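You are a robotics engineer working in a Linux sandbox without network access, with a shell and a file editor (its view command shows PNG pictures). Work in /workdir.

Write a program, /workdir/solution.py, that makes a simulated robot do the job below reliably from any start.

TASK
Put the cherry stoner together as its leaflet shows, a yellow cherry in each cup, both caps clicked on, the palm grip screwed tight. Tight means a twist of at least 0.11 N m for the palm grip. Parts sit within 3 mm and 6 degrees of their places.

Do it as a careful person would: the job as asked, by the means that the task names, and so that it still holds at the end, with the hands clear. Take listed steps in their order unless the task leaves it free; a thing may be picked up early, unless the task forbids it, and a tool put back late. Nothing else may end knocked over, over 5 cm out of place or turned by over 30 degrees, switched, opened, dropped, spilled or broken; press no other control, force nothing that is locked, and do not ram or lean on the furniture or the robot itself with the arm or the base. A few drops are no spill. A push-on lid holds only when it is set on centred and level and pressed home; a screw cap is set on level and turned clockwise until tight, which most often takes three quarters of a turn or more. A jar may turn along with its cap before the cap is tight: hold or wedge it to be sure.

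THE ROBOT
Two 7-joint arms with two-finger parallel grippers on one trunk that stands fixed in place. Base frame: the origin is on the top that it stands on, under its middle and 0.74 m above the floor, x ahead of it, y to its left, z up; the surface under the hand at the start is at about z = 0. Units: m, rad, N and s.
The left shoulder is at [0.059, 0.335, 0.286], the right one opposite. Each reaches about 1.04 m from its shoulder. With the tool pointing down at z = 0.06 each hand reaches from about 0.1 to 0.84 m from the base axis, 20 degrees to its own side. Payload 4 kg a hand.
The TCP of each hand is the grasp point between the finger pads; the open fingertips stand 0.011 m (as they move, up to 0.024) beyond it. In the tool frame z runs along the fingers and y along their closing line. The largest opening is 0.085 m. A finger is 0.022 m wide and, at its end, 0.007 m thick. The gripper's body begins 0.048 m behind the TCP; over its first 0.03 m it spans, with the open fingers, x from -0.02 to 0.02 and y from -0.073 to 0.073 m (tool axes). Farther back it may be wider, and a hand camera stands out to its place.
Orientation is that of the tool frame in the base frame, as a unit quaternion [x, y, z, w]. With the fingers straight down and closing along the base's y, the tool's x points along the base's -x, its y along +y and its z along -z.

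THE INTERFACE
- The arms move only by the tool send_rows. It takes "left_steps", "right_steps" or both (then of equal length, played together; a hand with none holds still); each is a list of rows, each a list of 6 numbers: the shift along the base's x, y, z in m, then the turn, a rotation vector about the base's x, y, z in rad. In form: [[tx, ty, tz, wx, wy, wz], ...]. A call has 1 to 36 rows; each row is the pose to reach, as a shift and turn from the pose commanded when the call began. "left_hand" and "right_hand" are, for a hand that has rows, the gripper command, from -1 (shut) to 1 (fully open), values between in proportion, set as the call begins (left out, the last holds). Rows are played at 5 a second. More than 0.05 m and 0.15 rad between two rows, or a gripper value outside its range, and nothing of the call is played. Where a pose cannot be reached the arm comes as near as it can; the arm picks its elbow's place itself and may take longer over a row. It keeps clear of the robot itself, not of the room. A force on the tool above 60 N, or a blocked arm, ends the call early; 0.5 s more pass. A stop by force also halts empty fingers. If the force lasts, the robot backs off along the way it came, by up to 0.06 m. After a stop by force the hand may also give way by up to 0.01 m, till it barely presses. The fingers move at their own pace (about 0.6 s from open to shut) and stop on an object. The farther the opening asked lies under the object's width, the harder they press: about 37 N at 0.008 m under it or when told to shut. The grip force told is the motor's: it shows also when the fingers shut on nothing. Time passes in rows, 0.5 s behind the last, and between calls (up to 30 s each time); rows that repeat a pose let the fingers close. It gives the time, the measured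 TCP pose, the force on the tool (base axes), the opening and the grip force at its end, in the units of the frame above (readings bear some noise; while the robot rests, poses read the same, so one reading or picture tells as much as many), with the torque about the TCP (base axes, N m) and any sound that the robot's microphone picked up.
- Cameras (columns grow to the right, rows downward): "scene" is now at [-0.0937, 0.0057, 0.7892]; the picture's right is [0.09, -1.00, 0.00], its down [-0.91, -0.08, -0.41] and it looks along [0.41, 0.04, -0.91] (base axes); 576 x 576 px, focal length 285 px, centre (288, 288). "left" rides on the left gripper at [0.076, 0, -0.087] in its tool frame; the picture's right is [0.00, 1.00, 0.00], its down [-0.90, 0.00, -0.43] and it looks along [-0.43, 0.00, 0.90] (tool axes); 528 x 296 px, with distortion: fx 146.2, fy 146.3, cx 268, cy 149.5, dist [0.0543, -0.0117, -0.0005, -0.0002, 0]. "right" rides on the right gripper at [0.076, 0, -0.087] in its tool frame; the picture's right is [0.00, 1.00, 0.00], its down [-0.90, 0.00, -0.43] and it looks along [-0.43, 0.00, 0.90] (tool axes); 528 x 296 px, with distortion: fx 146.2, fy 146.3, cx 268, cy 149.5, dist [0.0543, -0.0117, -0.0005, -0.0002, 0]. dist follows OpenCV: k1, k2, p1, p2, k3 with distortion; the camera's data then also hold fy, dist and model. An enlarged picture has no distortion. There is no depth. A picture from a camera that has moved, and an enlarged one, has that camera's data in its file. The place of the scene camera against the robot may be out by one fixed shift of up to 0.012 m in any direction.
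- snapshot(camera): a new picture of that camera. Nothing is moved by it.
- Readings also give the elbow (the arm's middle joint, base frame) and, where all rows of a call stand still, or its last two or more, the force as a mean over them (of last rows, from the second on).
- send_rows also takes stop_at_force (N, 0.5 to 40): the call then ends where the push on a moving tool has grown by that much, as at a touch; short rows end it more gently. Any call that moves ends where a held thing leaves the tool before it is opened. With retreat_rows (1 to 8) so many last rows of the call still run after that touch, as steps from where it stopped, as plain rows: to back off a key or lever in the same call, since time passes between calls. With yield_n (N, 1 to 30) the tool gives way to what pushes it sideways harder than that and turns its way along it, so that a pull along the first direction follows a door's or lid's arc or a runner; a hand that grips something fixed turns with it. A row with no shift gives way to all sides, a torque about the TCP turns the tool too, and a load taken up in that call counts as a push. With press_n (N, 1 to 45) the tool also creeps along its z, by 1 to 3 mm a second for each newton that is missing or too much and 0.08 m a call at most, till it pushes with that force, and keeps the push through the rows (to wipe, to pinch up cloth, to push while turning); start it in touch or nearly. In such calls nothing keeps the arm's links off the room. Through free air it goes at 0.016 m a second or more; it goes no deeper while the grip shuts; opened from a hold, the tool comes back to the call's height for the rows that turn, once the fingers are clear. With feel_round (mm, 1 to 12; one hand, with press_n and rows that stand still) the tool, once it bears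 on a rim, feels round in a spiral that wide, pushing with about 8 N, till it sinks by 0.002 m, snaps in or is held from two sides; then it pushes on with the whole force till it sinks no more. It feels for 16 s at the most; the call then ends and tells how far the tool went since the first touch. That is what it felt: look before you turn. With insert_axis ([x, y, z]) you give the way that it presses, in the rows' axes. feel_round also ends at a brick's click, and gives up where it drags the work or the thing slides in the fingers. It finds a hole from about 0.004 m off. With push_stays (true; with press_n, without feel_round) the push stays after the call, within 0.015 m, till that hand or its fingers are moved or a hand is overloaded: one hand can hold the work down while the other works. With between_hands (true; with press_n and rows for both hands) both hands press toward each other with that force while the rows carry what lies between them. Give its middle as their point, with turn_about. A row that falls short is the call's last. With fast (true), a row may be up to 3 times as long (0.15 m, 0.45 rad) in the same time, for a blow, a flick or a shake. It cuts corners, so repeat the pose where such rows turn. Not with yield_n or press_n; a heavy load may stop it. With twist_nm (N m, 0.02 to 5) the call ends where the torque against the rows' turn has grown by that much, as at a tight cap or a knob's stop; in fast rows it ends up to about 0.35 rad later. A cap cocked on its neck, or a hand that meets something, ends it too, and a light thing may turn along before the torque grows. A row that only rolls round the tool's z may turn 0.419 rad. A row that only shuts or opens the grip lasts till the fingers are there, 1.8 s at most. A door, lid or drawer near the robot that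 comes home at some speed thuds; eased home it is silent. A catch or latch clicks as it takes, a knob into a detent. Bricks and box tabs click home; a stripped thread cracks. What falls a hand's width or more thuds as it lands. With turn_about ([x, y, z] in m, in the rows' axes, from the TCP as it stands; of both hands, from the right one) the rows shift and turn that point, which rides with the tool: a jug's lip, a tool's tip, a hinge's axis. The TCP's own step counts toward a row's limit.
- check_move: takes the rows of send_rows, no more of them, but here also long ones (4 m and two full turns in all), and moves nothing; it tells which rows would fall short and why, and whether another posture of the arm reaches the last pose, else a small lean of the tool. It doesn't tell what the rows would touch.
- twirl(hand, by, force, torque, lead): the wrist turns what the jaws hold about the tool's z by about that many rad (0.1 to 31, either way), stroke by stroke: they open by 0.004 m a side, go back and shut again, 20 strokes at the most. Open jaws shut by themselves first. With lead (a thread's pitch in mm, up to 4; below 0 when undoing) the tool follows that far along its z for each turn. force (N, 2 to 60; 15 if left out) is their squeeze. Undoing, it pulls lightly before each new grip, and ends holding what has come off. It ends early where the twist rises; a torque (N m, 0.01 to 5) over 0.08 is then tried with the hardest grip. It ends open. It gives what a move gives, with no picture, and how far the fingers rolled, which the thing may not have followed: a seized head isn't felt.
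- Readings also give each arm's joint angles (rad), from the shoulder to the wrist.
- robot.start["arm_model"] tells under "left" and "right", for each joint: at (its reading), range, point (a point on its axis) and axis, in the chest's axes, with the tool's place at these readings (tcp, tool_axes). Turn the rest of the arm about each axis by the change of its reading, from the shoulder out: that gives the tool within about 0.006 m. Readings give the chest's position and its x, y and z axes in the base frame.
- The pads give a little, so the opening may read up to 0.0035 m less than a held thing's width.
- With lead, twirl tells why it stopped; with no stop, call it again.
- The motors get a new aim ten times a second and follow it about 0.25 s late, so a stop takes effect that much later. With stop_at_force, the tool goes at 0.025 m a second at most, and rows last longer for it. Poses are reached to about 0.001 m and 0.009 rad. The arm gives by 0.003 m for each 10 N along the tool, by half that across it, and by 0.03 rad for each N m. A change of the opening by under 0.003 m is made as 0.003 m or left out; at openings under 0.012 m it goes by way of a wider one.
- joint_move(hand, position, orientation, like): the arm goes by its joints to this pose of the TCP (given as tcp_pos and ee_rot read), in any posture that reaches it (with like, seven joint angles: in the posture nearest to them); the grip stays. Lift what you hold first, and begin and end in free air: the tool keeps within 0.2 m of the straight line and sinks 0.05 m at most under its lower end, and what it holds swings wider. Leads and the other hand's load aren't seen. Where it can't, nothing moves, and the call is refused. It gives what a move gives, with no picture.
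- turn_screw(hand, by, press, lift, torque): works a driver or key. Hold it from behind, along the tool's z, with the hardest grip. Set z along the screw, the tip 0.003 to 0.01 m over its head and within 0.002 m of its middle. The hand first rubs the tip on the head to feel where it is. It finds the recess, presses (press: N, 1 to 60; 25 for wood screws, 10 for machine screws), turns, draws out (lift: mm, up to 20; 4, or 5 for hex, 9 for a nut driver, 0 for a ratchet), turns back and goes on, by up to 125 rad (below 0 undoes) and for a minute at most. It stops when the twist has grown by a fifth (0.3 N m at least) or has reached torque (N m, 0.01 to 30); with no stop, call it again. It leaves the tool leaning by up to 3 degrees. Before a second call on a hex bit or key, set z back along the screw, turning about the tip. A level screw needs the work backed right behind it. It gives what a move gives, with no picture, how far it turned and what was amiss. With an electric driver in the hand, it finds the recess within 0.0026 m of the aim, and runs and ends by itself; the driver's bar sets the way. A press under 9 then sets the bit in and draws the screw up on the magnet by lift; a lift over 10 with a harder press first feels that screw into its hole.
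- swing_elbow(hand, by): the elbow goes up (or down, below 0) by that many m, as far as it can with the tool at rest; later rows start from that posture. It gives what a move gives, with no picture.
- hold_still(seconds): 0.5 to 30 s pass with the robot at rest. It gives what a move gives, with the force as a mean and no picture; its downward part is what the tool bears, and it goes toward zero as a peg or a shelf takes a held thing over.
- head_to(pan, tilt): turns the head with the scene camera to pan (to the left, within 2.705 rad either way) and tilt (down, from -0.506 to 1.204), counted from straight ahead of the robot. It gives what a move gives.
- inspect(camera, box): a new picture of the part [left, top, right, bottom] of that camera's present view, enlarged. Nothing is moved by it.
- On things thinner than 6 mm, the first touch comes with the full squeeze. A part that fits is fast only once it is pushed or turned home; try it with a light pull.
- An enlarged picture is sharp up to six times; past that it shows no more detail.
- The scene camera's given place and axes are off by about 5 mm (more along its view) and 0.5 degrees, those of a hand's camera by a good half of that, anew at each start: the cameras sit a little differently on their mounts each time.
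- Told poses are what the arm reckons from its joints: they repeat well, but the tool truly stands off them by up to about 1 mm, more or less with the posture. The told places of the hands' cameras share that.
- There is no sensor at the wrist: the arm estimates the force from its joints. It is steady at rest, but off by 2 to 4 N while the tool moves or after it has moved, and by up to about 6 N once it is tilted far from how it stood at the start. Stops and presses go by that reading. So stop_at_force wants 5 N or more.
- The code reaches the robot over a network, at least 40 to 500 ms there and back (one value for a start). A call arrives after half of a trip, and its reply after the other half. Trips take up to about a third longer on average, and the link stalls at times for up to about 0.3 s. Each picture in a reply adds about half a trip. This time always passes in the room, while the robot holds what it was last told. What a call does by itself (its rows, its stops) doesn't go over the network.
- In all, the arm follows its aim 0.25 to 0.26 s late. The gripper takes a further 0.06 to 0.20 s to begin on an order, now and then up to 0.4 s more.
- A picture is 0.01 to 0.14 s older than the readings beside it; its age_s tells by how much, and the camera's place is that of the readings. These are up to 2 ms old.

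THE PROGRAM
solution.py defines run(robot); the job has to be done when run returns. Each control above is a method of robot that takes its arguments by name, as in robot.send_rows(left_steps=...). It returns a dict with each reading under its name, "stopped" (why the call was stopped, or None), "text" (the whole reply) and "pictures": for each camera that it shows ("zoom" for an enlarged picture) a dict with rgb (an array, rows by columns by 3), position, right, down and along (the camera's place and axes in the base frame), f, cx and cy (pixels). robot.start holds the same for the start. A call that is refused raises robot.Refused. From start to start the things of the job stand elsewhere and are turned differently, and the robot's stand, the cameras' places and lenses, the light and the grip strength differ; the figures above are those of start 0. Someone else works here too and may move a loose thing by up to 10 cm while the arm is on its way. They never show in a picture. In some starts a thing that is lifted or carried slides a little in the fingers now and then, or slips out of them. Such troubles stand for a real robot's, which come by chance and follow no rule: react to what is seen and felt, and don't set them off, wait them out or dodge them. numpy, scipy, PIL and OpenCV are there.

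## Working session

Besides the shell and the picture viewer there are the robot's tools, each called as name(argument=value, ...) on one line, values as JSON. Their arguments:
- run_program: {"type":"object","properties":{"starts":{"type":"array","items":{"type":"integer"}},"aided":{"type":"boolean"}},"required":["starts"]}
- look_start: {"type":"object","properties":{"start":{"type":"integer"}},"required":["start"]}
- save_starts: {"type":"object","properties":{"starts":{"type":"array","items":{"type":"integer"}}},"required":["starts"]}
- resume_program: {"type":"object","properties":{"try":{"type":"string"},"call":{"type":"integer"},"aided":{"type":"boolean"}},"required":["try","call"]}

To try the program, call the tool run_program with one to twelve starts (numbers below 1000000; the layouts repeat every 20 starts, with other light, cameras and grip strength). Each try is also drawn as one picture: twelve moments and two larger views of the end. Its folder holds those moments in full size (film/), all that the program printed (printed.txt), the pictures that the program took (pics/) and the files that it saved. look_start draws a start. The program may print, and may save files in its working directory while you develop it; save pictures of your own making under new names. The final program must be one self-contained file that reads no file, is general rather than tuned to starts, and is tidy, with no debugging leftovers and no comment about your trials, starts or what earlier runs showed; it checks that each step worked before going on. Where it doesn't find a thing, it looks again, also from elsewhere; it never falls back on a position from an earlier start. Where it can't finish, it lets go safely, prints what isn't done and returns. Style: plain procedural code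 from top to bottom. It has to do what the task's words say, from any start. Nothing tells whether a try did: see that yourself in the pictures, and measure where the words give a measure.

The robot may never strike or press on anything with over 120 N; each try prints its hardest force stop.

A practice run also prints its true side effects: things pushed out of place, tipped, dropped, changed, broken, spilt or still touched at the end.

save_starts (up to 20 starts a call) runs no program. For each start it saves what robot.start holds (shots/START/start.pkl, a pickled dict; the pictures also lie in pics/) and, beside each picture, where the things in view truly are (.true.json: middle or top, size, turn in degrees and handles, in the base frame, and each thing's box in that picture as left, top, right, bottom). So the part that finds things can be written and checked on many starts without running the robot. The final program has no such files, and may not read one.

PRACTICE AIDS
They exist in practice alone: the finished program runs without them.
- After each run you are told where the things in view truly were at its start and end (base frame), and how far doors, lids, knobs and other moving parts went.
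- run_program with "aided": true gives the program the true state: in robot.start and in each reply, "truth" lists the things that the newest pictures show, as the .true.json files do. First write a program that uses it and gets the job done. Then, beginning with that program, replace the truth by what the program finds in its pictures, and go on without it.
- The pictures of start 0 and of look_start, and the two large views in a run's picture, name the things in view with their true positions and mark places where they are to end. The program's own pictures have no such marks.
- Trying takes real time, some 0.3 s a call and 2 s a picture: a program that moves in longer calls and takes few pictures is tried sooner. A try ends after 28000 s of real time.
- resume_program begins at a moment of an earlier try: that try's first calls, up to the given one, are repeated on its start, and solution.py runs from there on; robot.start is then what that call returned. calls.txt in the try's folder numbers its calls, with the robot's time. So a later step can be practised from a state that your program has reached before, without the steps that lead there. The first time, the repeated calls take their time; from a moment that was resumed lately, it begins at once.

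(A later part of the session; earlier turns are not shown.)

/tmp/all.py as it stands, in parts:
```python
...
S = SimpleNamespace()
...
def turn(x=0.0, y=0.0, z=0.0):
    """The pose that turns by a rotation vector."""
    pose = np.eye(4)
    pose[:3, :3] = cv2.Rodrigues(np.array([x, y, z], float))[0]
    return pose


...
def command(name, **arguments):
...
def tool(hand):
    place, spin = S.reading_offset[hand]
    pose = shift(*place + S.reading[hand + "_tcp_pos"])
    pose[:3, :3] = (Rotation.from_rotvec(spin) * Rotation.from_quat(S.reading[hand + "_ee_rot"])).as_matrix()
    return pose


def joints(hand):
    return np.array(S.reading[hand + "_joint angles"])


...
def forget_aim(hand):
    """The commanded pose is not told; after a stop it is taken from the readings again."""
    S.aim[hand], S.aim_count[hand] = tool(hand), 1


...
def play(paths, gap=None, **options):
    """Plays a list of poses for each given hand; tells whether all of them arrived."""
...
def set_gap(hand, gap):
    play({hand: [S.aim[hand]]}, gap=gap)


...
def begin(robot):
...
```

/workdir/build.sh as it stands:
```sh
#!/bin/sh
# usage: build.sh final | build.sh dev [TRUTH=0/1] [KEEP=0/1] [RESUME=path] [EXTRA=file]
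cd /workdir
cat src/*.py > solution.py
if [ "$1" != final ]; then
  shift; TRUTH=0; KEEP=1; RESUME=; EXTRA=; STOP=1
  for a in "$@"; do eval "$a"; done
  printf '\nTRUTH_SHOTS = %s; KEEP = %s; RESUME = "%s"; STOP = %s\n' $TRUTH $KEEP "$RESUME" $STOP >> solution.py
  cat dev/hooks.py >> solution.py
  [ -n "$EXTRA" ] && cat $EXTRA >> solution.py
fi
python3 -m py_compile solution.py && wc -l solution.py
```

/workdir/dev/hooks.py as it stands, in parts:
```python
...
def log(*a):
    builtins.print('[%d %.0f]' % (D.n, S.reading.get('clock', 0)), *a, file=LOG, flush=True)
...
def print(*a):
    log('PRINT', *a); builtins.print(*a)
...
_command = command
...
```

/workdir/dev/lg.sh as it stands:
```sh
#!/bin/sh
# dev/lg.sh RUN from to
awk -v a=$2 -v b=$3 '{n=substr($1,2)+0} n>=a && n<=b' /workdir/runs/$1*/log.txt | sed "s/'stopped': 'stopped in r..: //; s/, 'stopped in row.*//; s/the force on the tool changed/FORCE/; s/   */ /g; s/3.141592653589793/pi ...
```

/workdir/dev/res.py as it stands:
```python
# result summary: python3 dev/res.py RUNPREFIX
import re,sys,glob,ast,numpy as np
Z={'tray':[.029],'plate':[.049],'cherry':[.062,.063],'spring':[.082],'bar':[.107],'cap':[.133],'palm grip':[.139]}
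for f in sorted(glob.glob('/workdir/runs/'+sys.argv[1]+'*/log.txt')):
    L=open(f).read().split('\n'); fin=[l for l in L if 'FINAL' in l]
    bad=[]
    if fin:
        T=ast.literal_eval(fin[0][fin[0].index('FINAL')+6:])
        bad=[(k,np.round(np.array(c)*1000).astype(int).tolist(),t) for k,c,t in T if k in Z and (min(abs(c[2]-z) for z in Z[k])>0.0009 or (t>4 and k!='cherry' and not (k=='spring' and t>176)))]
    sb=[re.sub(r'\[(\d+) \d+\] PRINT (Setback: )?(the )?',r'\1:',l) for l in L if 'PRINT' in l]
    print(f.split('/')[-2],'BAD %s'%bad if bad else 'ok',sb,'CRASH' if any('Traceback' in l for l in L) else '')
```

```bash
cd /workdir && ./build.sh dev TRUTH=0 STOP=12
```

```text
1990 solution.py
```

run_program(starts=[2006,2007,2008,2009,2010,2011,2012,2013,2014,2018,2019,2004], aided=true)

```text
start 2006: the program ran to its end; ended at 1731 s after 911 calls; force stops 0; side effects: none; picture: runs/040_start2006/film.png
truly, at the start (base frame, m): stone tray middle [0.435, 0.452, 0.012], turned -104.0 degrees; cup plate middle [0.171, 0.287, 0.005], turned -85.0 degrees; yellow cherry middle [0.127, 0.551, 0.012], turned 46.0 degrees; yellow cherry middle [0.15, 0.405, 0.022], turned 69.0 degrees; yellow cherry middle [0.119, 0.482, 0.012], turned -52.0 degrees; yellow cherry middle [0.253, 0.138, 0.012], turned -111.0 degrees; yellow cherry middle [0.506, 0.312, 0.012], turned -7.0 degrees; yellow cherry middle [0.187, 0.523, 0.012], turned 148.0 degrees; return spring middle [0.497, -0.075, 0.028], turned -104.0 degrees; return spring middle [0.4, 0.023, 0.028], turned 92.0 degrees; punch bar middle [0.478, 0.133, 0.037], turned -83.0 degrees; post cap middle [0.32, -0.05, 0.01], turned 58.0 degrees; post cap middle [0.09, 0.118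, 0.01], turned 85.0 degrees; palm grip middle [0.147, 0.071, 0.017], turned -68.0 degrees; stoner base middle [0.358, 0.18, 0.068], turned -90.0 degrees; punch bar holder middle [0.478, 0.133, 0.023], turned -83.0 degrees
truly, at the end (base frame, m): stone tray middle [0.358, 0.179, 0.029], turned -90.0 degrees; cup plate middle [0.357, 0.18, 0.049], turned -90.0 degrees; yellow cherry middle [0.357, 0.228, 0.063], turned 35.0 degrees; yellow cherry middle [0.357, 0.1, 0.063], turned 85.0 degrees; yellow cherry middle [0.357, 0.26, 0.063], turned -39.0 degrees; yellow cherry middle [0.357, 0.164, 0.063], turned 142.0 degrees; yellow cherry middle [0.357, 0.132, 0.063], turned 53.0 degrees; yellow cherry middle [0.357, 0.196, 0.063], turned 13.0 degrees; return spring middle [0.358, 0.296, 0.082], turned 47.0 degrees; return spring middle [0.357, 0.064, 0.082], turned -89.0 degrees; punch bar middle [0.358, 0.18, 0.107], turned -90.0 degrees; post cap middle [0.358, 0.064, 0.133], turned -154.0 degrees; post cap middle [0.358, 0.296, 0.133], turned 25.0 degrees; palm grip middle [0.358, 0.18, 0.139], turned 114.0 degrees; planter tank middle [0.433, -0.56, 0.034], turned -90.0 degrees; herb planter leaflet middle [0.647, -0.56, 0.133], turned -90.0 degrees
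Setback: the plate is not where it was.
Setback: the plate has slipped.
Setback: the plate has slipped.
Setback: the spring has slipped.
Setback: the spring could not be reached where it lay.
Setback: the spring has slipped.
Setback: the spring has slipped.

start 2007: the program ran to its end; ended at 711 s after 352 calls; force stops 0; side effects: none; picture: runs/040_start2007/film.png
truly, at the start (base frame, m): stone tray middle [0.479, 0.259, 0.012], turned 90.0 degrees; cup plate middle [0.253, -0.02, 0.005], turned -90.0 degrees; yellow cherry middle [0.412, 0.204, 0.012], turned -179.0 degrees; yellow cherry middle [0.286, 0.055, 0.012], turned 4.0 degrees; yellow cherry middle [0.193, -0.054, 0.012], turned 171.0 degrees; yellow cherry middle [0.143, 0.09, 0.012], turned 125.0 degrees; yellow cherry middle [0.29, 0.35, 0.012], turned 160.0 degrees; yellow cherry middle [0.177, -0.009, 0.012], turned -131.0 degrees; return spring middle [0.174, -0.275, 0.028], turned -155.0 degrees; return spring middle [0.214, -0.336, 0.028], turned 169.0 degrees; punch bar middle [0.497, 0.012, 0.037], turned -94.0 degrees; post cap middle [0.501, -0.208, 0.01], turned 125.0 degrees; post cap middle [0.281, -0.264, 0.01], turned -104.0 degrees; palm grip middle [0.216, -0.197, 0.017], turned -33.0 degrees; spring holder middle [0.428, -0.27, 0.016], turned -90.0 degrees; cherry holder middle [0.318, 0.24, 0.007], turned -90.0 degrees
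truly, at the end (base frame, m): stone tray middle [0.359, -0.02, 0.029], turned 90.0 degrees; cup plate middle [0.358, -0.02, 0.049], turned -90.0 degrees; yellow cherry middle [0.358, -0.1, 0.063], turned -72.0 degrees; yellow cherry middle [0.358, -0.068, 0.063], turned -72.0 degrees; yellow cherry middle [0.358, -0.004, 0.063], turned -38.0 degrees; yellow cherry middle [0.358, 0.028, 0.063], turned 20.0 degrees; yellow cherry middle [0.358, 0.06, 0.063], turned 142.0 degrees; yellow cherry middle [0.358, -0.036, 0.063], turned -175.0 degrees; return spring middle [0.357, -0.136, 0.082], turned 160.0 degrees; return spring middle [0.358, 0.096, 0.082], turned -86.0 degrees; punch bar middle [0.358, -0.019, 0.107], turned -90.0 degrees; post cap middle [0.358, -0.136, 0.133], turned 164.0 degrees; post cap middle [0.358, 0.096, 0.133], turned 72.0 degrees; palm grip middle [0.358, -0.019, 0.139], turned 150.0 degrees; blue chive pot middle [0.438, -0.535, 0.057], turned -90.0 degrees; yellow thyme pot middle [0.298, -0.53, 0.044], turned -90.0 degrees

start 2008: the program ran to its end; ended at 835 s after 393 calls; force stops 0; side effects: none; picture: runs/040_start2008/film.png
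truly, at the start (base frame, m): stone tray middle [0.434, 0.245, 0.012], turned -85.0 degrees; cup plate middle [0.253, -0.02, 0.005], turned -90.0 degrees; yellow cherry middle [0.062, 0.229, 0.012], turned -166.0 degrees; yellow cherry middle [0.17, 0.007, 0.012], turned -88.0 degrees; yellow cherry middle [0.179, 0.114, 0.012], turned -171.0 degrees; yellow cherry middle [0.208, 0.24, 0.012], turned 111.0 degrees; yellow cherry middle [0.263, 0.369, 0.012], turned 100.0 degrees; yellow cherry middle [0.262, 0.065, 0.022], turned 118.0 degrees; return spring middle [0.29, -0.013, 0.028], turned -16.0 degrees; return spring middle [0.217, -0.09, 0.028], turned -85.0 degrees; punch bar middle [0.448, -0.019, 0.037], turned -88.0 degrees; post cap middle [0.314, -0.244, 0.01], turned 35.0 degrees; post cap middle [0.248, -0.255, 0.01], turned 14.0 degrees; palm grip middle [0.256, -0.368, 0.017], turned -164.0 degrees; spring holder middle [0.428, -0.27, 0.016], turned -90.0 degrees; punch bar holder middle [0.448, -0.019, 0.023], turned -88.0 degrees
truly, at the end (base frame, m): stone tray middle [0.358, -0.02, 0.029], turned -90.0 degrees; cup plate middle [0.358, -0.02, 0.049], turned -90.0 degrees; yellow cherry middle [0.358, 0.06, 0.063], turned -44.0 degrees; yellow cherry middle [0.357, -0.068, 0.063], turned -58.0 degrees; yellow cherry middle [0.358, -0.036, 0.063], turned 38.0 degrees; yellow cherry middle [0.358, -0.004, 0.063], turned -40.0 degrees; yellow cherry middle [0.358, 0.028, 0.063], turned 12.0 degrees; yellow cherry middle [0.357, -0.1, 0.063], turned 153.0 degrees; return spring middle [0.357, -0.136, 0.082], turned 28.0 degrees; return spring middle [0.358, 0.097, 0.082], turned -101.0 degrees; punch bar middle [0.358, -0.021, 0.107],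 turned -90.0 degrees; post cap middle [0.358, -0.136, 0.133], turned -146.0 degrees; post cap middle [0.358, 0.096, 0.133], turned -161.0 degrees; palm grip middle [0.358, -0.021, 0.139], turned -104.0 degrees; blue chive pot middle [0.438, -0.535, 0.057], turned -90.0 degrees; yellow thyme pot middle [0.298, -0.53, 0.044], turned -90.0 degrees

start 2009: the program ran to its end; ended at 718 s after 358 calls; force stops 0; side effects: none; picture: runs/040_start2009/film.png
truly, at the start (base frame, m): stone tray middle [0.488, 0.385, 0.012], turned -133.0 degrees; cup plate middle [0.17, -0.001, 0.005], turned 91.0 degrees; yellow cherry middle [0.277, 0.433, 0.012], turned 172.0 degrees; yellow cherry middle [0.05, 0.233, 0.012], turned 55.0 degrees; yellow cherry middle [0.332, 0.479, 0.012], turned -149.0 degrees; yellow cherry middle [0.147, 0.338, 0.012], turned -75.0 degrees; yellow cherry middle [0.251, 0.214, 0.012], turned -87.0 degrees; yellow cherry middle [0.168, 0.281, 0.012], turned 12.0 degrees; return spring middle [0.477, -0.149, 0.028], turned 171.0 degrees; return spring middle [0.43, -0.052, 0.028], turned 170.0 degrees; punch bar middle [0.456, 0.137, 0.037], turned -87.0 degrees; post cap middle [0.275, -0.111, 0.01], turned 85.0 degrees; post cap middle [0.256, -0.292, 0.01], turned 13.0 degrees; palm grip middle [0.157, -0.224, 0.017], turned 110.0 degrees; cherry holder middle [0.318, 0.34, 0.007], turned -90.0 degrees; punch bar holder middle [0.456, 0.137, 0.023], turned -87.0 degrees
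truly, at the end (base frame, m): stone tray middle [0.357, 0.079, 0.029], turned -90.0 degrees; cup plate middle [0.357, 0.08, 0.049], turned 90.0 degrees; yellow cherry middle [0.357, 0.128, 0.063], turned 10.0 degrees; yellow cherry middle [0.357, 0.096, 0.063], turned -92.0 degrees; yellow cherry middle [0.357, 0.032, 0.063], turned -133.0 degrees; yellow cherry middle [0.357, 0.16, 0.063], turned -151.0 degrees; yellow cherry middle [0.357, 0.0, 0.063], turned 169.0 degrees; yellow cherry middle [0.357, 0.064, 0.063], turned 132.0 degrees; return spring middle [0.358, -0.037, 0.082], turned -9.0 degrees; return spring middle [0.358, 0.196, 0.082], turned -131.0 degrees; punch bar middle [0.358, 0.08, 0.107], turned -90.0 degrees; post cap middle [0.358, -0.036, 0.133], turned -66.0 degrees; post cap middle [0.357, 0.196, 0.133], turned -166.0 degrees; palm grip middle [0.358, 0.08, 0.139], turned 96.0 degrees; planter tank middle [0.433, -0.66, 0.034], turned -90.0 degrees; herb planter leaflet middle [0.647, -0.66, 0.133], turned -90.0 degrees

start 2010: the program ran to its end; ended at 958 s after 479 calls; force stops 0; side effects: none; picture: runs/040_start2010/film.png
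truly, at the start (base frame, m): stone tray middle [0.442, 0.516, 0.012], turned -93.0 degrees; cup plate middle [0.262, 0.124, 0.005], turned -88.0 degrees; yellow cherry middle [0.31, 0.569, 0.012], turned -149.0 degrees; yellow cherry middle [0.144, 0.218, 0.012], turned 138.0 degrees; yellow cherry middle [0.504, 0.392, 0.012], turned 56.0 degrees; yellow cherry middle [0.253, 0.141, 0.022], turned 52.0 degrees; return spring middle [0.281, -0.161, 0.028], turned -31.0 degrees; return spring middle [0.18, 0.011, 0.028], turned 55.0 degrees; punch bar middle [0.485, 0.141, 0.037], turned -101.0 degrees; post cap middle [0.515, -0.054, 0.01], turned 56.0 degrees; post cap middle [0.549, -0.111, 0.01], turned 127.0 degrees; palm grip middle [0.258, -0.103, 0.017], turned 39.0 degrees; cherry holder middle [0.318, 0.44, 0.007], turned -90.0 degrees; spring holder middle [0.428, -0.07, 0.016], turned -90.0 degrees; stoner base middle [0.358, 0.18, 0.068], turned -90.0 degrees; punch bar holder middle [0.485, 0.141, 0.023], turned -101.0 degrees
truly, at the end (base frame, m): stone tray middle [0.357, 0.18, 0.029], turned -90.0 degrees; cup plate middle [0.357, 0.179, 0.049], turned -90.0 degrees; yellow cherry middle [0.357, 0.259, 0.063], turned 33.0 degrees; yellow cherry middle [0.357, 0.163, 0.063], turned -150.0 degrees; yellow cherry middle [0.357, 0.195, 0.062], turned -148.0 degrees; yellow cherry middle [0.357, 0.099, 0.063], turned 118.0 degrees; yellow cherry middle [0.357, 0.131, 0.063], turned -8.0 degrees; yellow cherry middle [0.357, 0.227, 0.063], turned -144.0 degrees; return spring middle [0.357, 0.296, 0.082], turned 149.0 degrees; return spring middle [0.357, 0.063, 0.082], turned -168.0 degrees; punch bar middle [0.357, 0.179, 0.107], turned -90.0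 degrees; post cap middle [0.358, 0.296, 0.133], turned -3.0 degrees; post cap middle [0.358, 0.064, 0.133], turned -159.0 degrees; palm grip middle [0.357, 0.179, 0.139], turned 33.0 degrees; planter tank middle [0.433, -0.56, 0.034], turned -90.0 degrees; herb planter leaflet middle [0.647, -0.56, 0.133], turned -90.0 degrees
Setback: the palm grip has slipped.

start 2011: the program ran to its end; ended at 828 s after 371 calls; force stops 0; side effects: none; picture: runs/040_start2011/film.png
truly, at the start (base frame, m): stone tray middle [0.613, 0.3, 0.012], turned -156.0 degrees; cup plate middle [0.269, -0.069, 0.005], turned -86.0 degrees; yellow cherry middle [0.278, 0.12, 0.012], turned 158.0 degrees; yellow cherry middle [0.122, 0.111, 0.012], turned -10.0 degrees; yellow cherry middle [0.239, 0.237, 0.012], turned -62.0 degrees; yellow cherry middle [0.148, 0.284, 0.012], turned 74.0 degrees; yellow cherry middle [0.445, 0.245, 0.012], turned -143.0 degrees; yellow cherry middle [0.143, 0.048, 0.012], turned 86.0 degrees; return spring middle [0.202, -0.069, 0.028], turned 48.0 degrees; return spring middle [0.256, -0.144, 0.038], turned -72.0 degrees; punch bar middle [0.485, -0.013, 0.037], turned -92.0 degrees; post cap middle [0.277, -0.242, 0.01], turned 159.0 degrees; post cap middle [0.156, -0.279, 0.01], turned -118.0 degrees; palm grip middle [0.282, -0.296, 0.017], turned -157.0 degrees; cherry stoner leaflet middle [0.625, -0.052, 0.133], turned -90.0 degrees; punch bar holder middle [0.485, -0.013, 0.023], turned -92.0 degrees
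truly, at the end (base frame, m): stone tray middle [0.357, -0.019, 0.029], turned 90.0 degrees; cup plate middle [0.357, -0.02, 0.049], turned -90.0 degrees; yellow cherry middle [0.357, -0.004, 0.063], turned -82.0 degrees; yellow cherry middle [0.357, -0.036, 0.063], turned -141.0 degrees; yellow cherry middle [0.357, 0.028, 0.063], turned -167.0 degrees; yellow cherry middle [0.357, 0.06, 0.063], turned -169.0 degrees; yellow cherry middle [0.357, -0.1, 0.063], turned -53.0 degrees; yellow cherry middle [0.357, -0.068, 0.063], turned 174.0 degrees; return spring middle [0.358, 0.096, 0.082], turned 18.0 degrees; return spring middle [0.358, -0.135, 0.082], turned 108.0 degrees; punch bar middle [0.358, -0.021, 0.107], turned -90.0 degrees; post cap middle [0.358, -0.136, 0.133], turned -126.0 degrees; post cap middle [0.358, 0.096, 0.133], turned -148.0 degrees; palm grip middle [0.358, -0.021, 0.139], turned 25.0 degrees; blue chive pot middle [0.438, -0.535, 0.057], turned -90.0 degrees; orange basil pot middle [0.388, -0.445, 0.046], turned -90.0 degrees

start 2012: the program ran to its end; ended at 971 s after 525 calls; force stops 0; side effects: none; picture: runs/040_start2012/film.png
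truly, at the start (base frame, m): stone tray middle [0.455, 0.28, 0.012], turned -87.0 degrees; cup plate middle [0.271, -0.026, 0.005], turned -87.0 degrees; yellow cherry middle [0.196, 0.262, 0.012], turned 92.0 degrees; yellow cherry middle [0.193, 0.02, 0.012], turned -143.0 degrees; yellow cherry middle [0.531, 0.271, 0.012], turned 82.0 degrees; yellow cherry middle [0.264, -0.045, 0.022], turned -94.0 degrees; yellow cherry middle [0.385, 0.353, 0.012], turned -73.0 degrees; yellow cherry middle [0.215, 0.211, 0.012], turned -81.0 degrees; return spring middle [0.249, -0.184, 0.028], turned -12.0 degrees; return spring middle [0.326, -0.354, 0.028], turned 98.0 degrees; punch bar middle [0.467, -0.007, 0.037], turned -85.0 degrees; post cap middle [0.257, -0.281, 0.01], turned 22.0 degrees; post cap middle [0.404, -0.182, 0.01], turned 24.0 degrees; palm grip middle [0.126, -0.077, 0.017], turned 135.0 degrees; spring holder middle [0.428, -0.27, 0.016], turned -90.0 degrees; cherry holder middle [0.318, 0.24, 0.007], turned -90.0 degrees
truly, at the end (base frame, m): stone tray middle [0.358, -0.021, 0.029], turned -90.0 degrees; cup plate middle [0.358, -0.02, 0.049], turned -90.0 degrees; yellow cherry middle [0.358, 0.06, 0.063], turned -43.0 degrees; yellow cherry middle [0.358, -0.036, 0.063], turned 65.0 degrees; yellow cherry middle [0.358, -0.068, 0.063], turned 142.0 degrees; yellow cherry middle [0.358, -0.1, 0.063], turned 158.0 degrees; yellow cherry middle [0.358, -0.004, 0.063], turned -177.0 degrees; yellow cherry middle [0.358, 0.028, 0.063], turned 24.0 degrees; return spring middle [0.358, -0.137, 0.082], turned -57.0 degrees; return spring middle [0.357, 0.095, 0.082], turned 98.0 degrees; punch bar middle [0.358, -0.021, 0.107], turned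 -90.0 degrees; post cap middle [0.358, 0.096, 0.133], turned -23.0 degrees; post cap middle [0.358, -0.136, 0.133], turned 84.0 degrees; palm grip middle [0.358, -0.021, 0.139], turned 25.0 degrees; blue chive pot middle [0.438, -0.535, 0.057], turned -90.0 degrees; yellow thyme pot middle [0.298, -0.53, 0.044], turned -90.0 degrees
Setback: the bar is not in its seat.
Setback: the palm grip has slipped.

start 2013: the program ran to its end; ended at 783 s after 412 calls; force stops 0; side effects: none; picture: runs/040_start2013/film.png
truly, at the start (base frame, m): stone tray middle [0.398, 0.317, 0.012], turned -89.0 degrees; cup plate middle [0.197, 0.043, 0.005], turned -89.0 degrees; yellow cherry middle [0.082, 0.077, 0.012], turned -154.0 degrees; yellow cherry middle [0.442, 0.169, 0.012], turned -69.0 degrees; yellow cherry middle [0.12, 0.223, 0.012], turned 38.0 degrees; yellow cherry middle [0.332, 0.316, 0.012], turned -73.0 degrees; yellow cherry middle [0.474, 0.285, 0.012], turned -171.0 degrees; yellow cherry middle [0.135, 0.104, 0.012], turned -98.0 degrees; return spring middle [0.276, -0.238, 0.028], turned -151.0 degrees; return spring middle [0.184, -0.117, 0.028], turned 76.0 degrees; punch bar middle [0.401, 0.003, 0.037], turned -90.0 degrees; post cap middle [0.348, 0.196, 0.01], turned 180.0 degrees; post cap middle [0.232, -0.313, 0.01], turned 148.0 degrees; palm grip middle [0.098, -0.204, 0.017], turned 155.0 degrees; cherry stoner leaflet middle [0.578, -0.006, 0.133], turned -89.0 degrees; punch bar holder middle [0.401, 0.003, 0.023], turned -90.0 degrees
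truly, at the end (base frame, m): stone tray middle [0.308, 0.03, 0.029], turned -90.0 degrees; cup plate middle [0.307, 0.031, 0.049], turned -90.0 degrees; yellow cherry middle [0.307, 0.015, 0.063], turned -108.0 degrees; yellow cherry middle [0.307, -0.017, 0.063], turned 6.0 degrees; yellow cherry middle [0.307, 0.079, 0.063], turned -144.0 degrees; yellow cherry middle [0.307, 0.111, 0.063], turned -168.0 degrees; yellow cherry middle [0.307, -0.049, 0.063], turned -82.0 degrees; yellow cherry middle [0.307, 0.047, 0.063], turned 141.0 degrees; return spring middle [0.307, 0.146, 0.082], turned 16.0 degrees; return spring middle [0.307, -0.086, 0.082], turned -105.0 degrees; punch bar middle [0.308, 0.03, 0.107], turned -90.0 degrees; post cap middle [0.308, 0.146, 0.133], turned 114.0 degrees; post cap middle [0.308, -0.086, 0.133], turned 133.0 degrees; palm grip middle [0.308, 0.03, 0.139], turned 108.0 degrees; blue chive pot middle [0.388, -0.485, 0.057], turned -90.0 degrees; herb planter leaflet middle [0.597, -0.71, 0.133], turned -90.0 degrees
Setback: the fingers met something on their way to the tray.

start 2014: the program ran to its end; ended at 924 s after 442 calls; force stops 0; side effects: none; picture: runs/040_start2014/film.png
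truly, at the start (base frame, m): stone tray middle [0.508, 0.287, 0.012], turned -35.0 degrees; cup plate middle [0.251, -0.058, 0.005], turned -87.0 degrees; yellow cherry middle [0.141, 0.026, 0.012], turned -63.0 degrees; yellow cherry middle [0.447, 0.163, 0.012], turned -138.0 degrees; yellow cherry middle [0.284, -0.021, 0.012], turned -94.0 degrees; yellow cherry middle [0.224, 0.202, 0.012], turned 137.0 degrees; yellow cherry middle [0.236, 0.349, 0.012], turned 49.0 degrees; yellow cherry middle [0.35, 0.389, 0.012], turned 176.0 degrees; return spring middle [0.265, -0.157, 0.038], turned 15.0 degrees; return spring middle [0.18, -0.186, 0.028], turned 112.0 degrees; punch bar middle [0.473, -0.02, 0.037], turned -90.0 degrees; post cap middle [0.523, -0.047, 0.01], turned -177.0 degrees; post cap middle [0.426, -0.074, 0.01], turned 97.0 degrees; palm grip middle [0.233, -0.269, 0.017], turned 179.0 degrees; cherry stoner leaflet middle [0.647, -0.02, 0.133], turned -90.0 degrees; punch bar holder middle [0.473, -0.02, 0.023], turned -90.0 degrees
truly, at the end (base frame, m): stone tray middle [0.358, -0.02, 0.029], turned -90.0 degrees; cup plate middle [0.358, -0.02, 0.049], turned -90.0 degrees; yellow cherry middle [0.358, -0.036, 0.063], turned -34.0 degrees; yellow cherry middle [0.358, -0.1, 0.063], turned -123.0 degrees; yellow cherry middle [0.358, -0.068, 0.063], turned 161.0 degrees; yellow cherry middle [0.358, -0.004, 0.063], turned 2.0 degrees; yellow cherry middle [0.357, 0.06, 0.063], turned 34.0 degrees; yellow cherry middle [0.358, 0.028, 0.063], turned -124.0 degrees; return spring middle [0.358, -0.135, 0.082], turned -166.0 degrees; return spring middle [0.358, 0.097, 0.082], turned -69.0 degrees; punch bar middle [0.358, -0.02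, 0.107], turned -90.0 degrees; post cap middle [0.358, 0.096, 0.133], turned 4.0 degrees; post cap middle [0.358, -0.136, 0.133], turned 112.0 degrees; palm grip middle [0.358, -0.02, 0.139], turned 1.0 degrees; blue chive pot middle [0.438, -0.535, 0.057], turned -90.0 degrees; yellow thyme pot middle [0.298, -0.53, 0.044], turned -90.0 degrees
Setback: the fingers met something on their way to the cap.

start 2018: the program ran to its end; ended at 874 s after 408 calls; force stops 0; side effects: none; picture: runs/040_start2018/film.png
truly, at the start (base frame, m): stone tray middle [0.348, 0.245, 0.012], turned -90.0 degrees; cup plate middle [0.171, -0.102, 0.005], turned -92.0 degrees; yellow cherry middle [0.457, 0.232, 0.012], turned -103.0 degrees; yellow cherry middle [0.273, 0.138, 0.012], turned 3.0 degrees; yellow cherry middle [0.172, -0.011, 0.022], turned 38.0 degrees; yellow cherry middle [0.136, 0.108, 0.012], turned 147.0 degrees; yellow cherry middle [0.418, 0.151, 0.012], turned 179.0 degrees; yellow cherry middle [0.53, 0.266, 0.012], turned 83.0 degrees; return spring middle [0.18, -0.091, 0.038], turned -177.0 degrees; return spring middle [0.329, -0.14, 0.028], turned -70.0 degrees; punch bar middle [0.095, -0.114, 0.012], turned 87.0 degrees; post cap middle [0.394, -0.17, 0.01], turned 27.0 degrees; post cap middle [0.346, -0.181, 0.01], turned -30.0 degrees; palm grip middle [0.411, -0.396, 0.017], turned -129.0 degrees; cherry stoner leaflet middle [0.547, -0.02, 0.133], turned -90.0 degrees; punch bar holder middle [0.373, -0.02, 0.023], turned -90.0 degrees
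truly, at the end (base frame, m): stone tray middle [0.256, -0.02, 0.029], turned -93.0 degrees; cup plate middle [0.256, -0.019, 0.049], turned -93.0 degrees; yellow cherry middle [0.251, -0.099, 0.063], turned -76.0 degrees; yellow cherry middle [0.26, 0.06, 0.063], turned -2.0 degrees; yellow cherry middle [0.257, -0.003, 0.063], turned -177.0 degrees; yellow cherry middle [0.258, 0.028, 0.063], turned 38.0 degrees; yellow cherry middle [0.253, -0.067, 0.063], turned -65.0 degrees; yellow cherry middle [0.255, -0.035, 0.063], turned -72.0 degrees; return spring middle [0.25, -0.136, 0.082], turned -25.0 degrees; return spring middle [0.263, 0.096, 0.082], turned -73.0 degrees; punch bar middle [0.256, -0.021, 0.107], turned 87.0 degrees; post cap middle [0.249, -0.136, 0.133], turned -66.0 degrees; post cap middle [0.263, 0.096, 0.133], turned -78.0 degrees; palm grip middle [0.256, -0.021, 0.139], turned -138.0 degrees; blue chive pot middle [0.338, -0.535, 0.057], turned -90.0 degrees; herb planter leaflet middle [0.547, -0.76, 0.133], turned -90.0 degrees

start 2019: the program ran to its end; ended at 1011 s after 448 calls; force stops 0; side effects: none; picture: runs/040_start2019/film.png
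truly, at the start (base frame, m): stone tray middle [0.454, 0.341, 0.012], turned -89.0 degrees; cup plate middle [0.226, 0.013, 0.005], turned -106.0 degrees; yellow cherry middle [0.216, 0.353, 0.012], turned -28.0 degrees; yellow cherry middle [0.218, 0.235, 0.012], turned -3.0 degrees; yellow cherry middle [0.318, 0.452, 0.012], turned -56.0 degrees; yellow cherry middle [0.264, 0.222, 0.012], turned 86.0 degrees; yellow cherry middle [0.609, 0.329, 0.012], turned 138.0 degrees; yellow cherry middle [0.515, 0.258, 0.012], turned 150.0 degrees; return spring middle [0.333, -0.25, 0.028], turned 135.0 degrees; return spring middle [0.521, -0.132, 0.028], turned -133.0 degrees; punch bar middle [0.246, 0.04, 0.022], turned -72.0 degrees; post cap middle [0.567, -0.272, 0.01], turned -41.0 degrees; post cap middle [0.493, -0.244, 0.01], turned 109.0 degrees; palm grip middle [0.127, -0.075, 0.017], turned -99.0 degrees; cherry holder middle [0.318, 0.34, 0.007], turned -90.0 degrees; punch bar holder middle [0.473, 0.08, 0.023], turned -90.0 degrees
truly, at the end (base frame, m): stone tray middle [0.358, 0.079, 0.029], turned -91.0 degrees; cup plate middle [0.357, 0.08, 0.049], turned -90.0 degrees; yellow cherry middle [0.358, 0.16, 0.063], turned -125.0 degrees; yellow cherry middle [0.357, 0.096, 0.063], turned -139.0 degrees; yellow cherry middle [0.358, 0.128, 0.063], turned -10.0 degrees; yellow cherry middle [0.357, 0.064, 0.063], turned -50.0 degrees; yellow cherry middle [0.357, 0.032, 0.063], turned -57.0 degrees; yellow cherry middle [0.356, 0.0, 0.063], turned -120.0 degrees; return spring middle [0.359, 0.195, 0.082], turned -46.0 degrees; return spring middle [0.357, -0.037, 0.082], turned 76.0 degrees; punch bar middle [0.357, 0.08, 0.107], turned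 90.0 degrees; post cap middle [0.358, 0.196, 0.133], turned 49.0 degrees; post cap middle [0.357, -0.036, 0.133], turned -161.0 degrees; palm grip middle [0.357, 0.08, 0.139], turned 81.0 degrees; planter tank middle [0.433, -0.66, 0.034], turned -90.0 degrees; herb planter leaflet middle [0.647, -0.66, 0.133], turned -90.0 degrees
Setback: the fingers met something on their way to the bar.

start 2004: the program ran to its end; ended at 877 s after 434 calls; force stops 0; side effects: none; picture: runs/040_start2004/film.png
truly, at the start (base frame, m): stone tray middle [0.448, 0.245, 0.012], turned -90.0 degrees; cup plate middle [0.242, -0.026, 0.005], turned -90.0 degrees; yellow cherry middle [0.594, 0.227, 0.012], turned -143.0 degrees; yellow cherry middle [0.346, 0.383, 0.012], turned -139.0 degrees; yellow cherry middle [0.158, 0.126, 0.012], turned -48.0 degrees; yellow cherry middle [0.506, 0.139, 0.012], turned 41.0 degrees; yellow cherry middle [0.154, 0.357, 0.012], turned -159.0 degrees; yellow cherry middle [0.389, 0.313, 0.012], turned -50.0 degrees; return spring middle [0.495, -0.166, 0.028], turned 120.0 degrees; return spring middle [0.284, -0.308, 0.028], turned -42.0 degrees; punch bar middle [0.132, 0.083, 0.012], turned 104.0 degrees; post cap middle [0.186, -0.182, 0.01], turned -114.0 degrees; post cap middle [0.177, -0.118, 0.01], turned -174.0 degrees; palm grip middle [0.583, -0.362, 0.017], turned 114.0 degrees; stoner base middle [0.358, -0.02, 0.068], turned -90.0 degrees; punch bar holder middle [0.473, -0.02, 0.023], turned -90.0 degrees
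truly, at the end (base frame, m): stone tray middle [0.357, -0.021, 0.029], turned -90.0 degrees; cup plate middle [0.358, -0.021, 0.049], turned -90.0 degrees; yellow cherry middle [0.358, -0.069, 0.063], turned 53.0 degrees; yellow cherry middle [0.358, -0.005, 0.063], turned -79.0 degrees; yellow cherry middle [0.358, 0.059, 0.063], turned -149.0 degrees; yellow cherry middle [0.358, -0.101, 0.063], turned 116.0 degrees; yellow cherry middle [0.358, 0.027, 0.063], turned 70.0 degrees; yellow cherry middle [0.358, -0.037, 0.063], turned -125.0 degrees; return spring middle [0.358, -0.136, 0.082], turned -166.0 degrees; return spring middle [0.358, 0.096, 0.082], turned 138.0 degrees; punch bar middle [0.358, -0.021, 0.107], turned 90.0 degrees; post cap middle [0.358, 0.096, 0.133], turned 67.0 degrees; post cap middle [0.358, -0.136, 0.133], turned 171.0 degrees; palm grip middle [0.358, -0.021, 0.139], turned -153.0 degrees; blue chive pot middle [0.438, -0.535, 0.057], turned -90.0 degrees; orange basil pot middle [0.388, -0.445, 0.046], turned -90.0 degrees
Setback: the cherry is not where it was.
```

```bash
cd /workdir && python3 dev/res.py 040 | cut -c1-260; grep -l "hardest press" runs/040*/log.txt; grep -E "confirm base|twirl" runs/040_start2018/log.txt | tail -9 | cut -c1-330; for r in 2013 2014 2019; do echo == $r; grep PRINT -B5 runs/040_start$r/log.txt | sed "s/'stopped': 'stopped in r..: //; s/, 'stopped in row.*//" | cut -c1-170; done; echo == 2012; grep "PRINT.*bar" -B16 runs/040_start2012/log.txt | sed "s/'stopped': 'stopped in r..: //; s/, 'stopped in row.*//" | cut -c1-170
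```

```text
040_start2004 ok ['188:cherry is not where it was.'] 
040_start2006 ok ['103:plate is not where it was.', '205:plate has slipped.', '309:plate has slipped.', '551:spring has slipped.', '624:spring could not be reached where it lay.', '682:spring has slipped.', '742:spring has slipped.'] 
040_start2007 ok [] 
040_start2008 ok [] 
040_start2009 ok [] 
040_start2010 ok ['362:palm grip has slipped.'] 
040_start2011 ok [] 
040_start2012 ok ['310:bar is not in its seat.', '406:palm grip has slipped.'] 
040_start2013 ok ['56:fingers met something on their way to the tray.'] 
040_start2014 ok ['309:fingers met something on their way to the cap.'] 
040_start2018 ok [] 
040_start2019 ok ['287:fingers met something on their way to the bar.'] 
[284 516]   confirm base match 0.96 moved [-0.3, 0.3, 0.0] turned [0.0, -0.0, 0.1] (2 pics to #145)
[297 544]   confirm base match 0.98 moved [0.7, -0.0, 0.0] turned [0.0, -0.0, 0.0] (2 pics to #151)
[327 606]   confirm base match 0.93 moved [-0.3, 0.3, -0.0] turned [0.0, -0.0, 0.1] (1 pics to #166)
[355 649]   confirm base match 0.96 moved [-0.5, 0.7, -0.0] turned [0.0, -0.0, 0.1] (2 pics to #182)
[375 678]   confirm base match 0.95 moved [-0.5, 0.6, -0.0] turned [0.0, 0.0, -0.0] (2 pics to #191)
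[394 709]   confirm base match 0.91 moved [-0.4, 0.4, -0.0] turned [0.0, 0.0, 0.0] (2 pics to #200)
[400 785]     twirl {'hand': 'right', 'by': 16, 'torque': 0.3, 'lead': 1.0} {'fingers rolled': 15.184, 'strokes': 6}
[401 850]     twirl {'hand': 'right', 'by': 16, 'torque': 0.3, 'lead': 1.0} {'stopped': 'the twist at the wrist rose to the torque asked for', 'fingers rolled': 9.652, 'strokes': 6}
[402 862]     twirl {'hand': 'right', 'by': 16, 'torque': 0.3, 'lead': 1.0} {'stopped': 'the twist at the wrist rose to the torque asked for', 'fingers rolled': 0.035, 'strokes': 2}
== 2013
[51 69]  plan tray left cost 0.38 (0, 0, 0) gap 66.0 from [399.9, 318.4, 0.0] to [308.5, 30.3, 43.7]
[52 72]    rows left 11 hand=0.55 -> [399.8, 318.8, 160.3] gap 66.3 F [-1.0, -0.7, 0.6]  
[53 76]    rows left 2 stop=8.0 -> [399.5, 317.9, 96.8] gap 66.3 F [0.2, 1.0, 1.0]  
[55 76]   confirm tray match 0.93 moved [-0.6, -1.0, -0.0] turned [-0.0, -0.0, -0.1] (2 pics to #44)
[56 80]    rows left 3 stop=8.0 -> [400.0, 316.9, 35.8] gap 66.3 F [-1.9, 0.0, 3.3]  {the force on the tool changed '
[56 80] PRINT Setback: the fingers met something on their way to the tray.
== 2014
[306 545] WORK cap [-116.0, 0.0, 123.0]
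[306 545]  plan cap right cost 0.05 (0, 0, 0) gap 36.0 from [521.6, -46.2, -0.0] to [356.4, -135.7, 152.9]
[307 551]    rows right 16 hand=-0.15 -> [521.9, -46.0, 99.1] gap 36.4 F [0.2, 0.0, 0.1]  
[308 551]   confirm cap match 0.65 moved [-0.8, 0.1, -0.1] turned [0.0, -0.0, 0.0] (1 pics to #164)
[309 555]    rows right 3 stop=8.0 -> [521.1, -45.5, 42.2] gap 36.4 F [0.4, 1.0, 0.7]  {the force on the tool changed '
[309 555] PRINT Setback: the fingers met something on their way to the cap.
== 2019
[282 569]    rows right 23 hand=1.0 -> [444.5, -600.4, 329.5] gap 85.1 F [-0.6, 0.4, -0.5] sw -0.32 
[283 574]    rows left 18 hand=-0.29 -> [510.7, 361.4, 99.6] gap 29.6 F [0.7, 1.6, 1.5] sw -0.12 
[284 575]    rows left 1 stop=8.0 -> [510.7, 361.7, 98.7] gap 29.6 F [0.5, 1.2, 1.5] sw -0.12 
[286 575]   confirm bar match 0.96 moved [0.1, -0.0, 1.1] turned [0.0, -0.0, 0.0] (2 pics to #150)
[287 580]    rows left 3 stop=8.0 -> [511.7, 361.9, 48.1] gap 29.6 F [1.0, 2.4, 2.4] sw -0.12 {the force on the tool changed '
[287 580] PRINT Setback: the fingers met something on their way to the bar.
== 2012
[287 470]    rows right 3 stop=8.0 -> [467.6, -5.7, 61.5] gap 41.9 F [-0.3, 1.4, 0.7]  
[289 470]   confirm bar match 0.95 moved [-0.1, -0.0, -0.0] turned [-0.0, -0.0, 0.0] (2 pics to #150)
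[290 472]    rows right 1 hand=-1.0 -> [467.8, -5.6, 62.1] gap 24.0 F [-1.2, 1.2, 1.8]  
[291 476]    rows right 2 stop=15 -> [467.5, -5.5, 131.8] gap 24.0 F [-1.0, 1.1, -1.2]  
[292 478]    rows right 7  -> [357.3, -18.3, 182.4] gap 24.0 F [-1.4, 1.3, -1.6]  
[295 478]   load  bar match 0.79 moved [0.4, -0.0, 0.8] turned [-0.0, 0.0, -0.0] (3 pics to #153) 
[296 478]   confirm base match 0.83 moved [-1.7, 0.1, -0.0] turned [0.0, -0.0, -1.0] (1 pics to #154)
[297 480]    rows right 2 stop=8.0 -> [357.5, -18.1, 166.6] gap 24.0 F [0.5, 1.3, -1.4]  
[300 480]   load  bar match 0.88 moved [0.5, -0.0, 1.2] turned [0.0, -0.0, -0.0] (3 pics to #157) 
[300 480]   feel to [357.6, -18.4, 147.5]
[301 484]    rows right 13 stop=6.0 -> [357.4, -18.0, 147.7] gap 24.0 F [-0.2, -0.1, -1.4]  
[304 484]   load  bar match 0.89 moved [0.5, -0.0, 1.2] turned [-0.1, 0.0, -0.0] (3 pics to #160) 
[305 485]    rows right 1 stop=8 -> [357.4, -18.1, 132.0] gap 24.0 F [-0.5, 0.7, -1.6]  
[306 486]    rows right 1 hand=-0.22 -> [357.6, -17.8, 131.9] gap 33.6 F [-0.8, 1.8, 0.9]  
[307 490]    rows right 2 stop=8.0 -> [357.4, -17.8, 201.8] gap 33.6 F [-1.1, 1.2, 0.7]  
[310 490]   in_place False bar match 0.61 moved [-2.2, -0.2, 4.1] turned [0.0, 0.0, -0.0] (3 pics to #163)
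[310 490] PRINT Setback: the bar is not in its seat.
```

```bash
cd /workdir; for p in "2013 tray" "2014 cap" "2019 bar"; do set -- $p; grep "stock" runs/040_start$1/log.txt | grep -o "('$2', [^)]*)" | tr '\n' ' '; echo; done; grep -E "^ *(56|55)[ :]" runs/040_start2013/calls.txt | cut -c1-400; grep -h "force on the tool changed" runs/040_start201[349]/log.txt | grep -v snap | cut -c1-330 | head -5; python3 - <<'EOF'
import glob,ast,numpy as np
out=[]
for f in sorted(glob.glob('/workdir/runs/0[234]*/log.txt')):
    L=[l for l in open(f) if 'FINAL' in l]
    if not L: continue
    T=ast.literal_eval(L[0][L[0].index('FINAL')+6:]); c=[t[1] for t in T if t[0]=='cap' and t[1][2]>.12]
    if len(c)==2 and any(t[0]=='palm grip' and t[1][2]>.13 for t in T):
        a=np.degrees(np.arctan((c[0][0]-c[1][0])/(c[0][1]-c[1][1]))); out.append((abs(round(a,1)),f.split('/')[-2]))
print(len(out),sorted(out)[::-1][:12])
EOF
```

```text
('tray', [399, 318, 0], 1.58) ('tray', [419, 384, 0], 1.5) 
('cap', [424, -73, 0], 1.74) ('cap', [521, -46, 0], 1.74) ('cap', [530, -16, 0], 1.75) ('cap', [425, -73, 0], 1.66) 
('bar', [272, 47, 22], 1.13) ('bar', [547, 412, 12], 1.55) 
55 76.2 s inspect
56 79.9 s send_rows
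[56 80]    rows left 3 stop=8.0 -> [400.0, 316.9, 35.8] gap 66.3 F [-1.9, 0.0, 3.3]  {'stopped': 'stopped in r..: the force on the tool changed ', 'stopped in row 3 (left hand)': 'the force on the tool changed by as much as was asked; the commanded pose now li'}
[309 555]    rows right 3 stop=8.0 -> [521.1, -45.5, 42.2] gap 36.4 F [0.4, 1.0, 0.7]  {'stopped': 'stopped in r..: the force on the tool changed ', 'stopped in row 3 (right hand)': 'the force on the tool changed by as much as was asked; the commanded pose now li'}
[287 580]    rows left 3 stop=8.0 -> [511.7, 361.9, 48.1] gap 29.6 F [1.0, 2.4, 2.4] sw -0.12 {'stopped': 'stopped in r..: the force on the tool changed ', 'stopped in row 3 (left hand)': 'the force on the tool changed by as much as was asked; the commanded pose now li'}
93 [(np.float64(3.5), '040_start2018'), (np.float64(3.2), '023_start70'), (np.float64(0.2), '040_start2019'), (np.float64(0.2), '040_start2009'), (np.float64(0.2), '038_start1022'), (np.float64(0.2), '037_start129'), (np.float64(0.2), '034_start105'), (np.float64(0.2), '023_start60'), (np.float64(0.2), '022_start49'), (np.float64(0.0), '040_start2014'), (np.float64(0.0), '040_start2013'), (np.float64(0.0), '040_start2012')]
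```

```bash
cd /workdir && grep -h twirl runs/023_start70/log.txt | cut -c1-230; python3 - <<'EOF'
import glob,re,numpy as np
R=[]
for f in sorted(glob.glob('/workdir/runs/0[34]*/log.txt')):
    v=[(float(m[1]),int(m[2])) for m in re.finditer(r"'fingers rolled': ([-\d.]+), 'strokes': (\d+)",open(f).read())]
    if v: R.append((round(sum(x for x,_ in v),2),v[-1][0],len(v)))
R=np.array(R); print(np.sort(R[:,0])); print(np.sort(R[:,1])); print(np.bincount(R[:,2].astype(int)))
EOF
sed -n 393,406p runs/040_start2018/calls.txt; ls runs/040_start2018/state* | tail -2; sh dev/lg.sh 040_start2018 394 406
```

```text
[393 711]     twirl {'hand': 'left', 'by': 16, 'torque': 0.3, 'lead': 1.0} {'fingers rolled': 15.708, 'strokes': 6}
[394 767]     twirl {'hand': 'left', 'by': 16, 'torque': 0.3, 'lead': 1.0} {'stopped': 'the twist at the wrist rose to the torque asked for', 'fingers rolled': 9.25, 'strokes': 5}
[395 779]     twirl {'hand': 'left', 'by': 16, 'torque': 0.3, 'lead': 1.0} {'stopped': 'the twist at the wrist rose to the torque asked for', 'fingers rolled': 0.035, 'strokes': 2}
[24.8  24.84 24.85 24.85 24.85 24.85 24.85 24.85 24.87 24.87 24.87 24.89
 24.92 24.92 24.94 24.94 24.94 24.94 24.94 24.94 24.94 24.94 24.94 24.94
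 24.96 24.96 24.96 24.96 24.96 24.96 24.96 24.96 24.96 24.96 24.96 24.96
 24.96 24.96 24.96 24.96 24.99 25.01 25.01 25.03 25.05 25.06 25.06 25.06
 25.06 25.06 25.06 25.11 25.11 25.11 25.11 25.12 25.12 25.12 25.12 25.12
 25.12 25.13 25.13 25.19 25.22 25.22 25.24 25.24 25.34 25.34]
[0.017 0.017 0.017 0.017 0.035 0.035 0.035 0.035 0.035 0.035 0.035 0.035
 0.035 0.035 0.035 0.035 0.035 0.035 0.035 0.035 0.035 0.035 0.035 0.035
 0.035 0.035 0.035 0.035 0.035 0.035 0.035 0.035 0.035 0.035 0.035 0.035
 0.035 0.035 0.035 0.035 0.035 0.035 0.035 0.035 0.035 0.035 0.035 0.035
 0.035 0.035 0.035 0.035 0.035 0.035 0.035 0.035 0.035 0.035 0.035 0.035
 0.035 0.035 0.035 0.035 0.035 0.035 0.035 0.035 0.035 0.14 ]
[ 0  0  0 70]
393 710.0 s inspect
394 710.3 s inspect
395 712.3 s send_rows
396 712.5 s inspect
397 712.7 s inspect
398 716.1 s send_rows
399 717.0 s send_rows
400 784.6 s twirl
401 850.2 s twirl
402 862.2 s twirl
403 863.1 s send_rows
404 866.5 s send_rows
405 872.0 s send_rows
406 873.1 s send_rows
runs/040_start2018/state0362.pkl
runs/040_start2018/state0382.pkl
[394 709] confirm base match 0.91 moved [-0.4, 0.4, 0] turned [0.0, 0.0, 0.0] (2 pics to #200)
[395 712] rows right 2 stop=8.0 -> [257.3, -19.4, 180.7] gap 38.5 F [0.2, -0.7, 1.9] 
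[397 712] load palm grip match 0.78 moved [0, -0.1, 0.4] turned [0.0, 0.0, 0] (2 pics to #202) 
[397 712] feel to [257.1, -19.7, 162.4]
[398 716] rows right 13 stop=6.0 -> [257.6, -19.8, 163.5] gap 38.5 F [-0.1, -1.5, 4.2] 
[399 717] rows right 1 stop=6 -> [257.6, -19.8, 163.5] gap 38.5 F [0.0, -1.4, 4.4] 
[400 785] twirl {'hand': 'right', 'by': 16, 'torque': 0.3, 'lead': 1.0} {'fingers rolled': 15.184, 'strokes': 6}
[401 850] twirl {'hand': 'right', 'by': 16, 'torque': 0.3, 'lead': 1.0} {'stopped': 'the twist at the wrist rose to the torque asked for', 'fingers rolled': 9.652, 'strok
[402 862] twirl {'hand': 'right', 'by': 16, 'torque': 0.3, 'lead': 1.0} {'stopped': 'the twist at the wrist rose to the torque asked for', 'fingers rolled': 0.035, 'strok
[403 863] rows right 1 hand=0.34 -> [257.8, -20.4, 158.9] gap 56.8 F [-0.3, -0.4, 1.0] 
[404 866] rows right 2 stop=8.0 -> [257.2, -20.9, 229.7] gap 56.8 F [0.9, -0.1, -0.7] 
[405 872] rows right 21 hand=1.0 -> [444.8, -600.7, 330.2] gap 84.8 F [0.0, -0.6, 1.1] 
[406 873] rows left 2 hand=1.0 -> [444.9, 599.8, 330.0] gap 85.3 F [0.5, -1.1, 0.8] 
[406 873] rows right 2 hand=1.0 -> [444.9, -600.4, 330.3] gap 84.8 F [0.0, -0.6, 1.0] 
```

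```bash
cd /workdir && cat > dev/tw.py <<'EOF'
def experiment(robot):
    begin(robot); h = 'right' if tool('right')[2,3] < 0.2 else 'left'
    forget_aim(h)
    def yaw():
        T = [t for t in _command('snapshot', camera='scene').get('truth', []) + _command('snapshot', camera=h).get('truth', []) if t['name'] in ('punch bar', 'palm grip')]
        return sorted({(t['name'], t['yaw']) for t in T})
    r = command('hold_still', seconds=1); builtins.print('open', np.round(r[h + '_wrist_torque'], 3), yaw())
    set_gap(h, 0.0)
    for k in range(9):
        play({h: [S.aim[h] @ turn(z=0.006 if k else 0)] * 3})
        r = command('hold_still', seconds=0.6); builtins.print(k, np.round(r[h + '_wrist_torque'], 3), round(float(joints(h)[6]), 3), yaw())
    for k in range(3):
        play({h: [S.aim[h] @ turn(z=0.03)] * 3})
        r = command('hold_still', seconds=0.6); builtins.print(k, np.round(r[h + '_wrist_torque'], 3), round(float(joints(h)[6]), 3), yaw())
    set_gap(h, 0.06)
EOF
./build.sh dev TRUTH=0 STOP=12 EXTRA=dev/tw.py RESUME=/workdir/runs/040_start2018/state0382.pkl
```

```text
2005 solution.py
```

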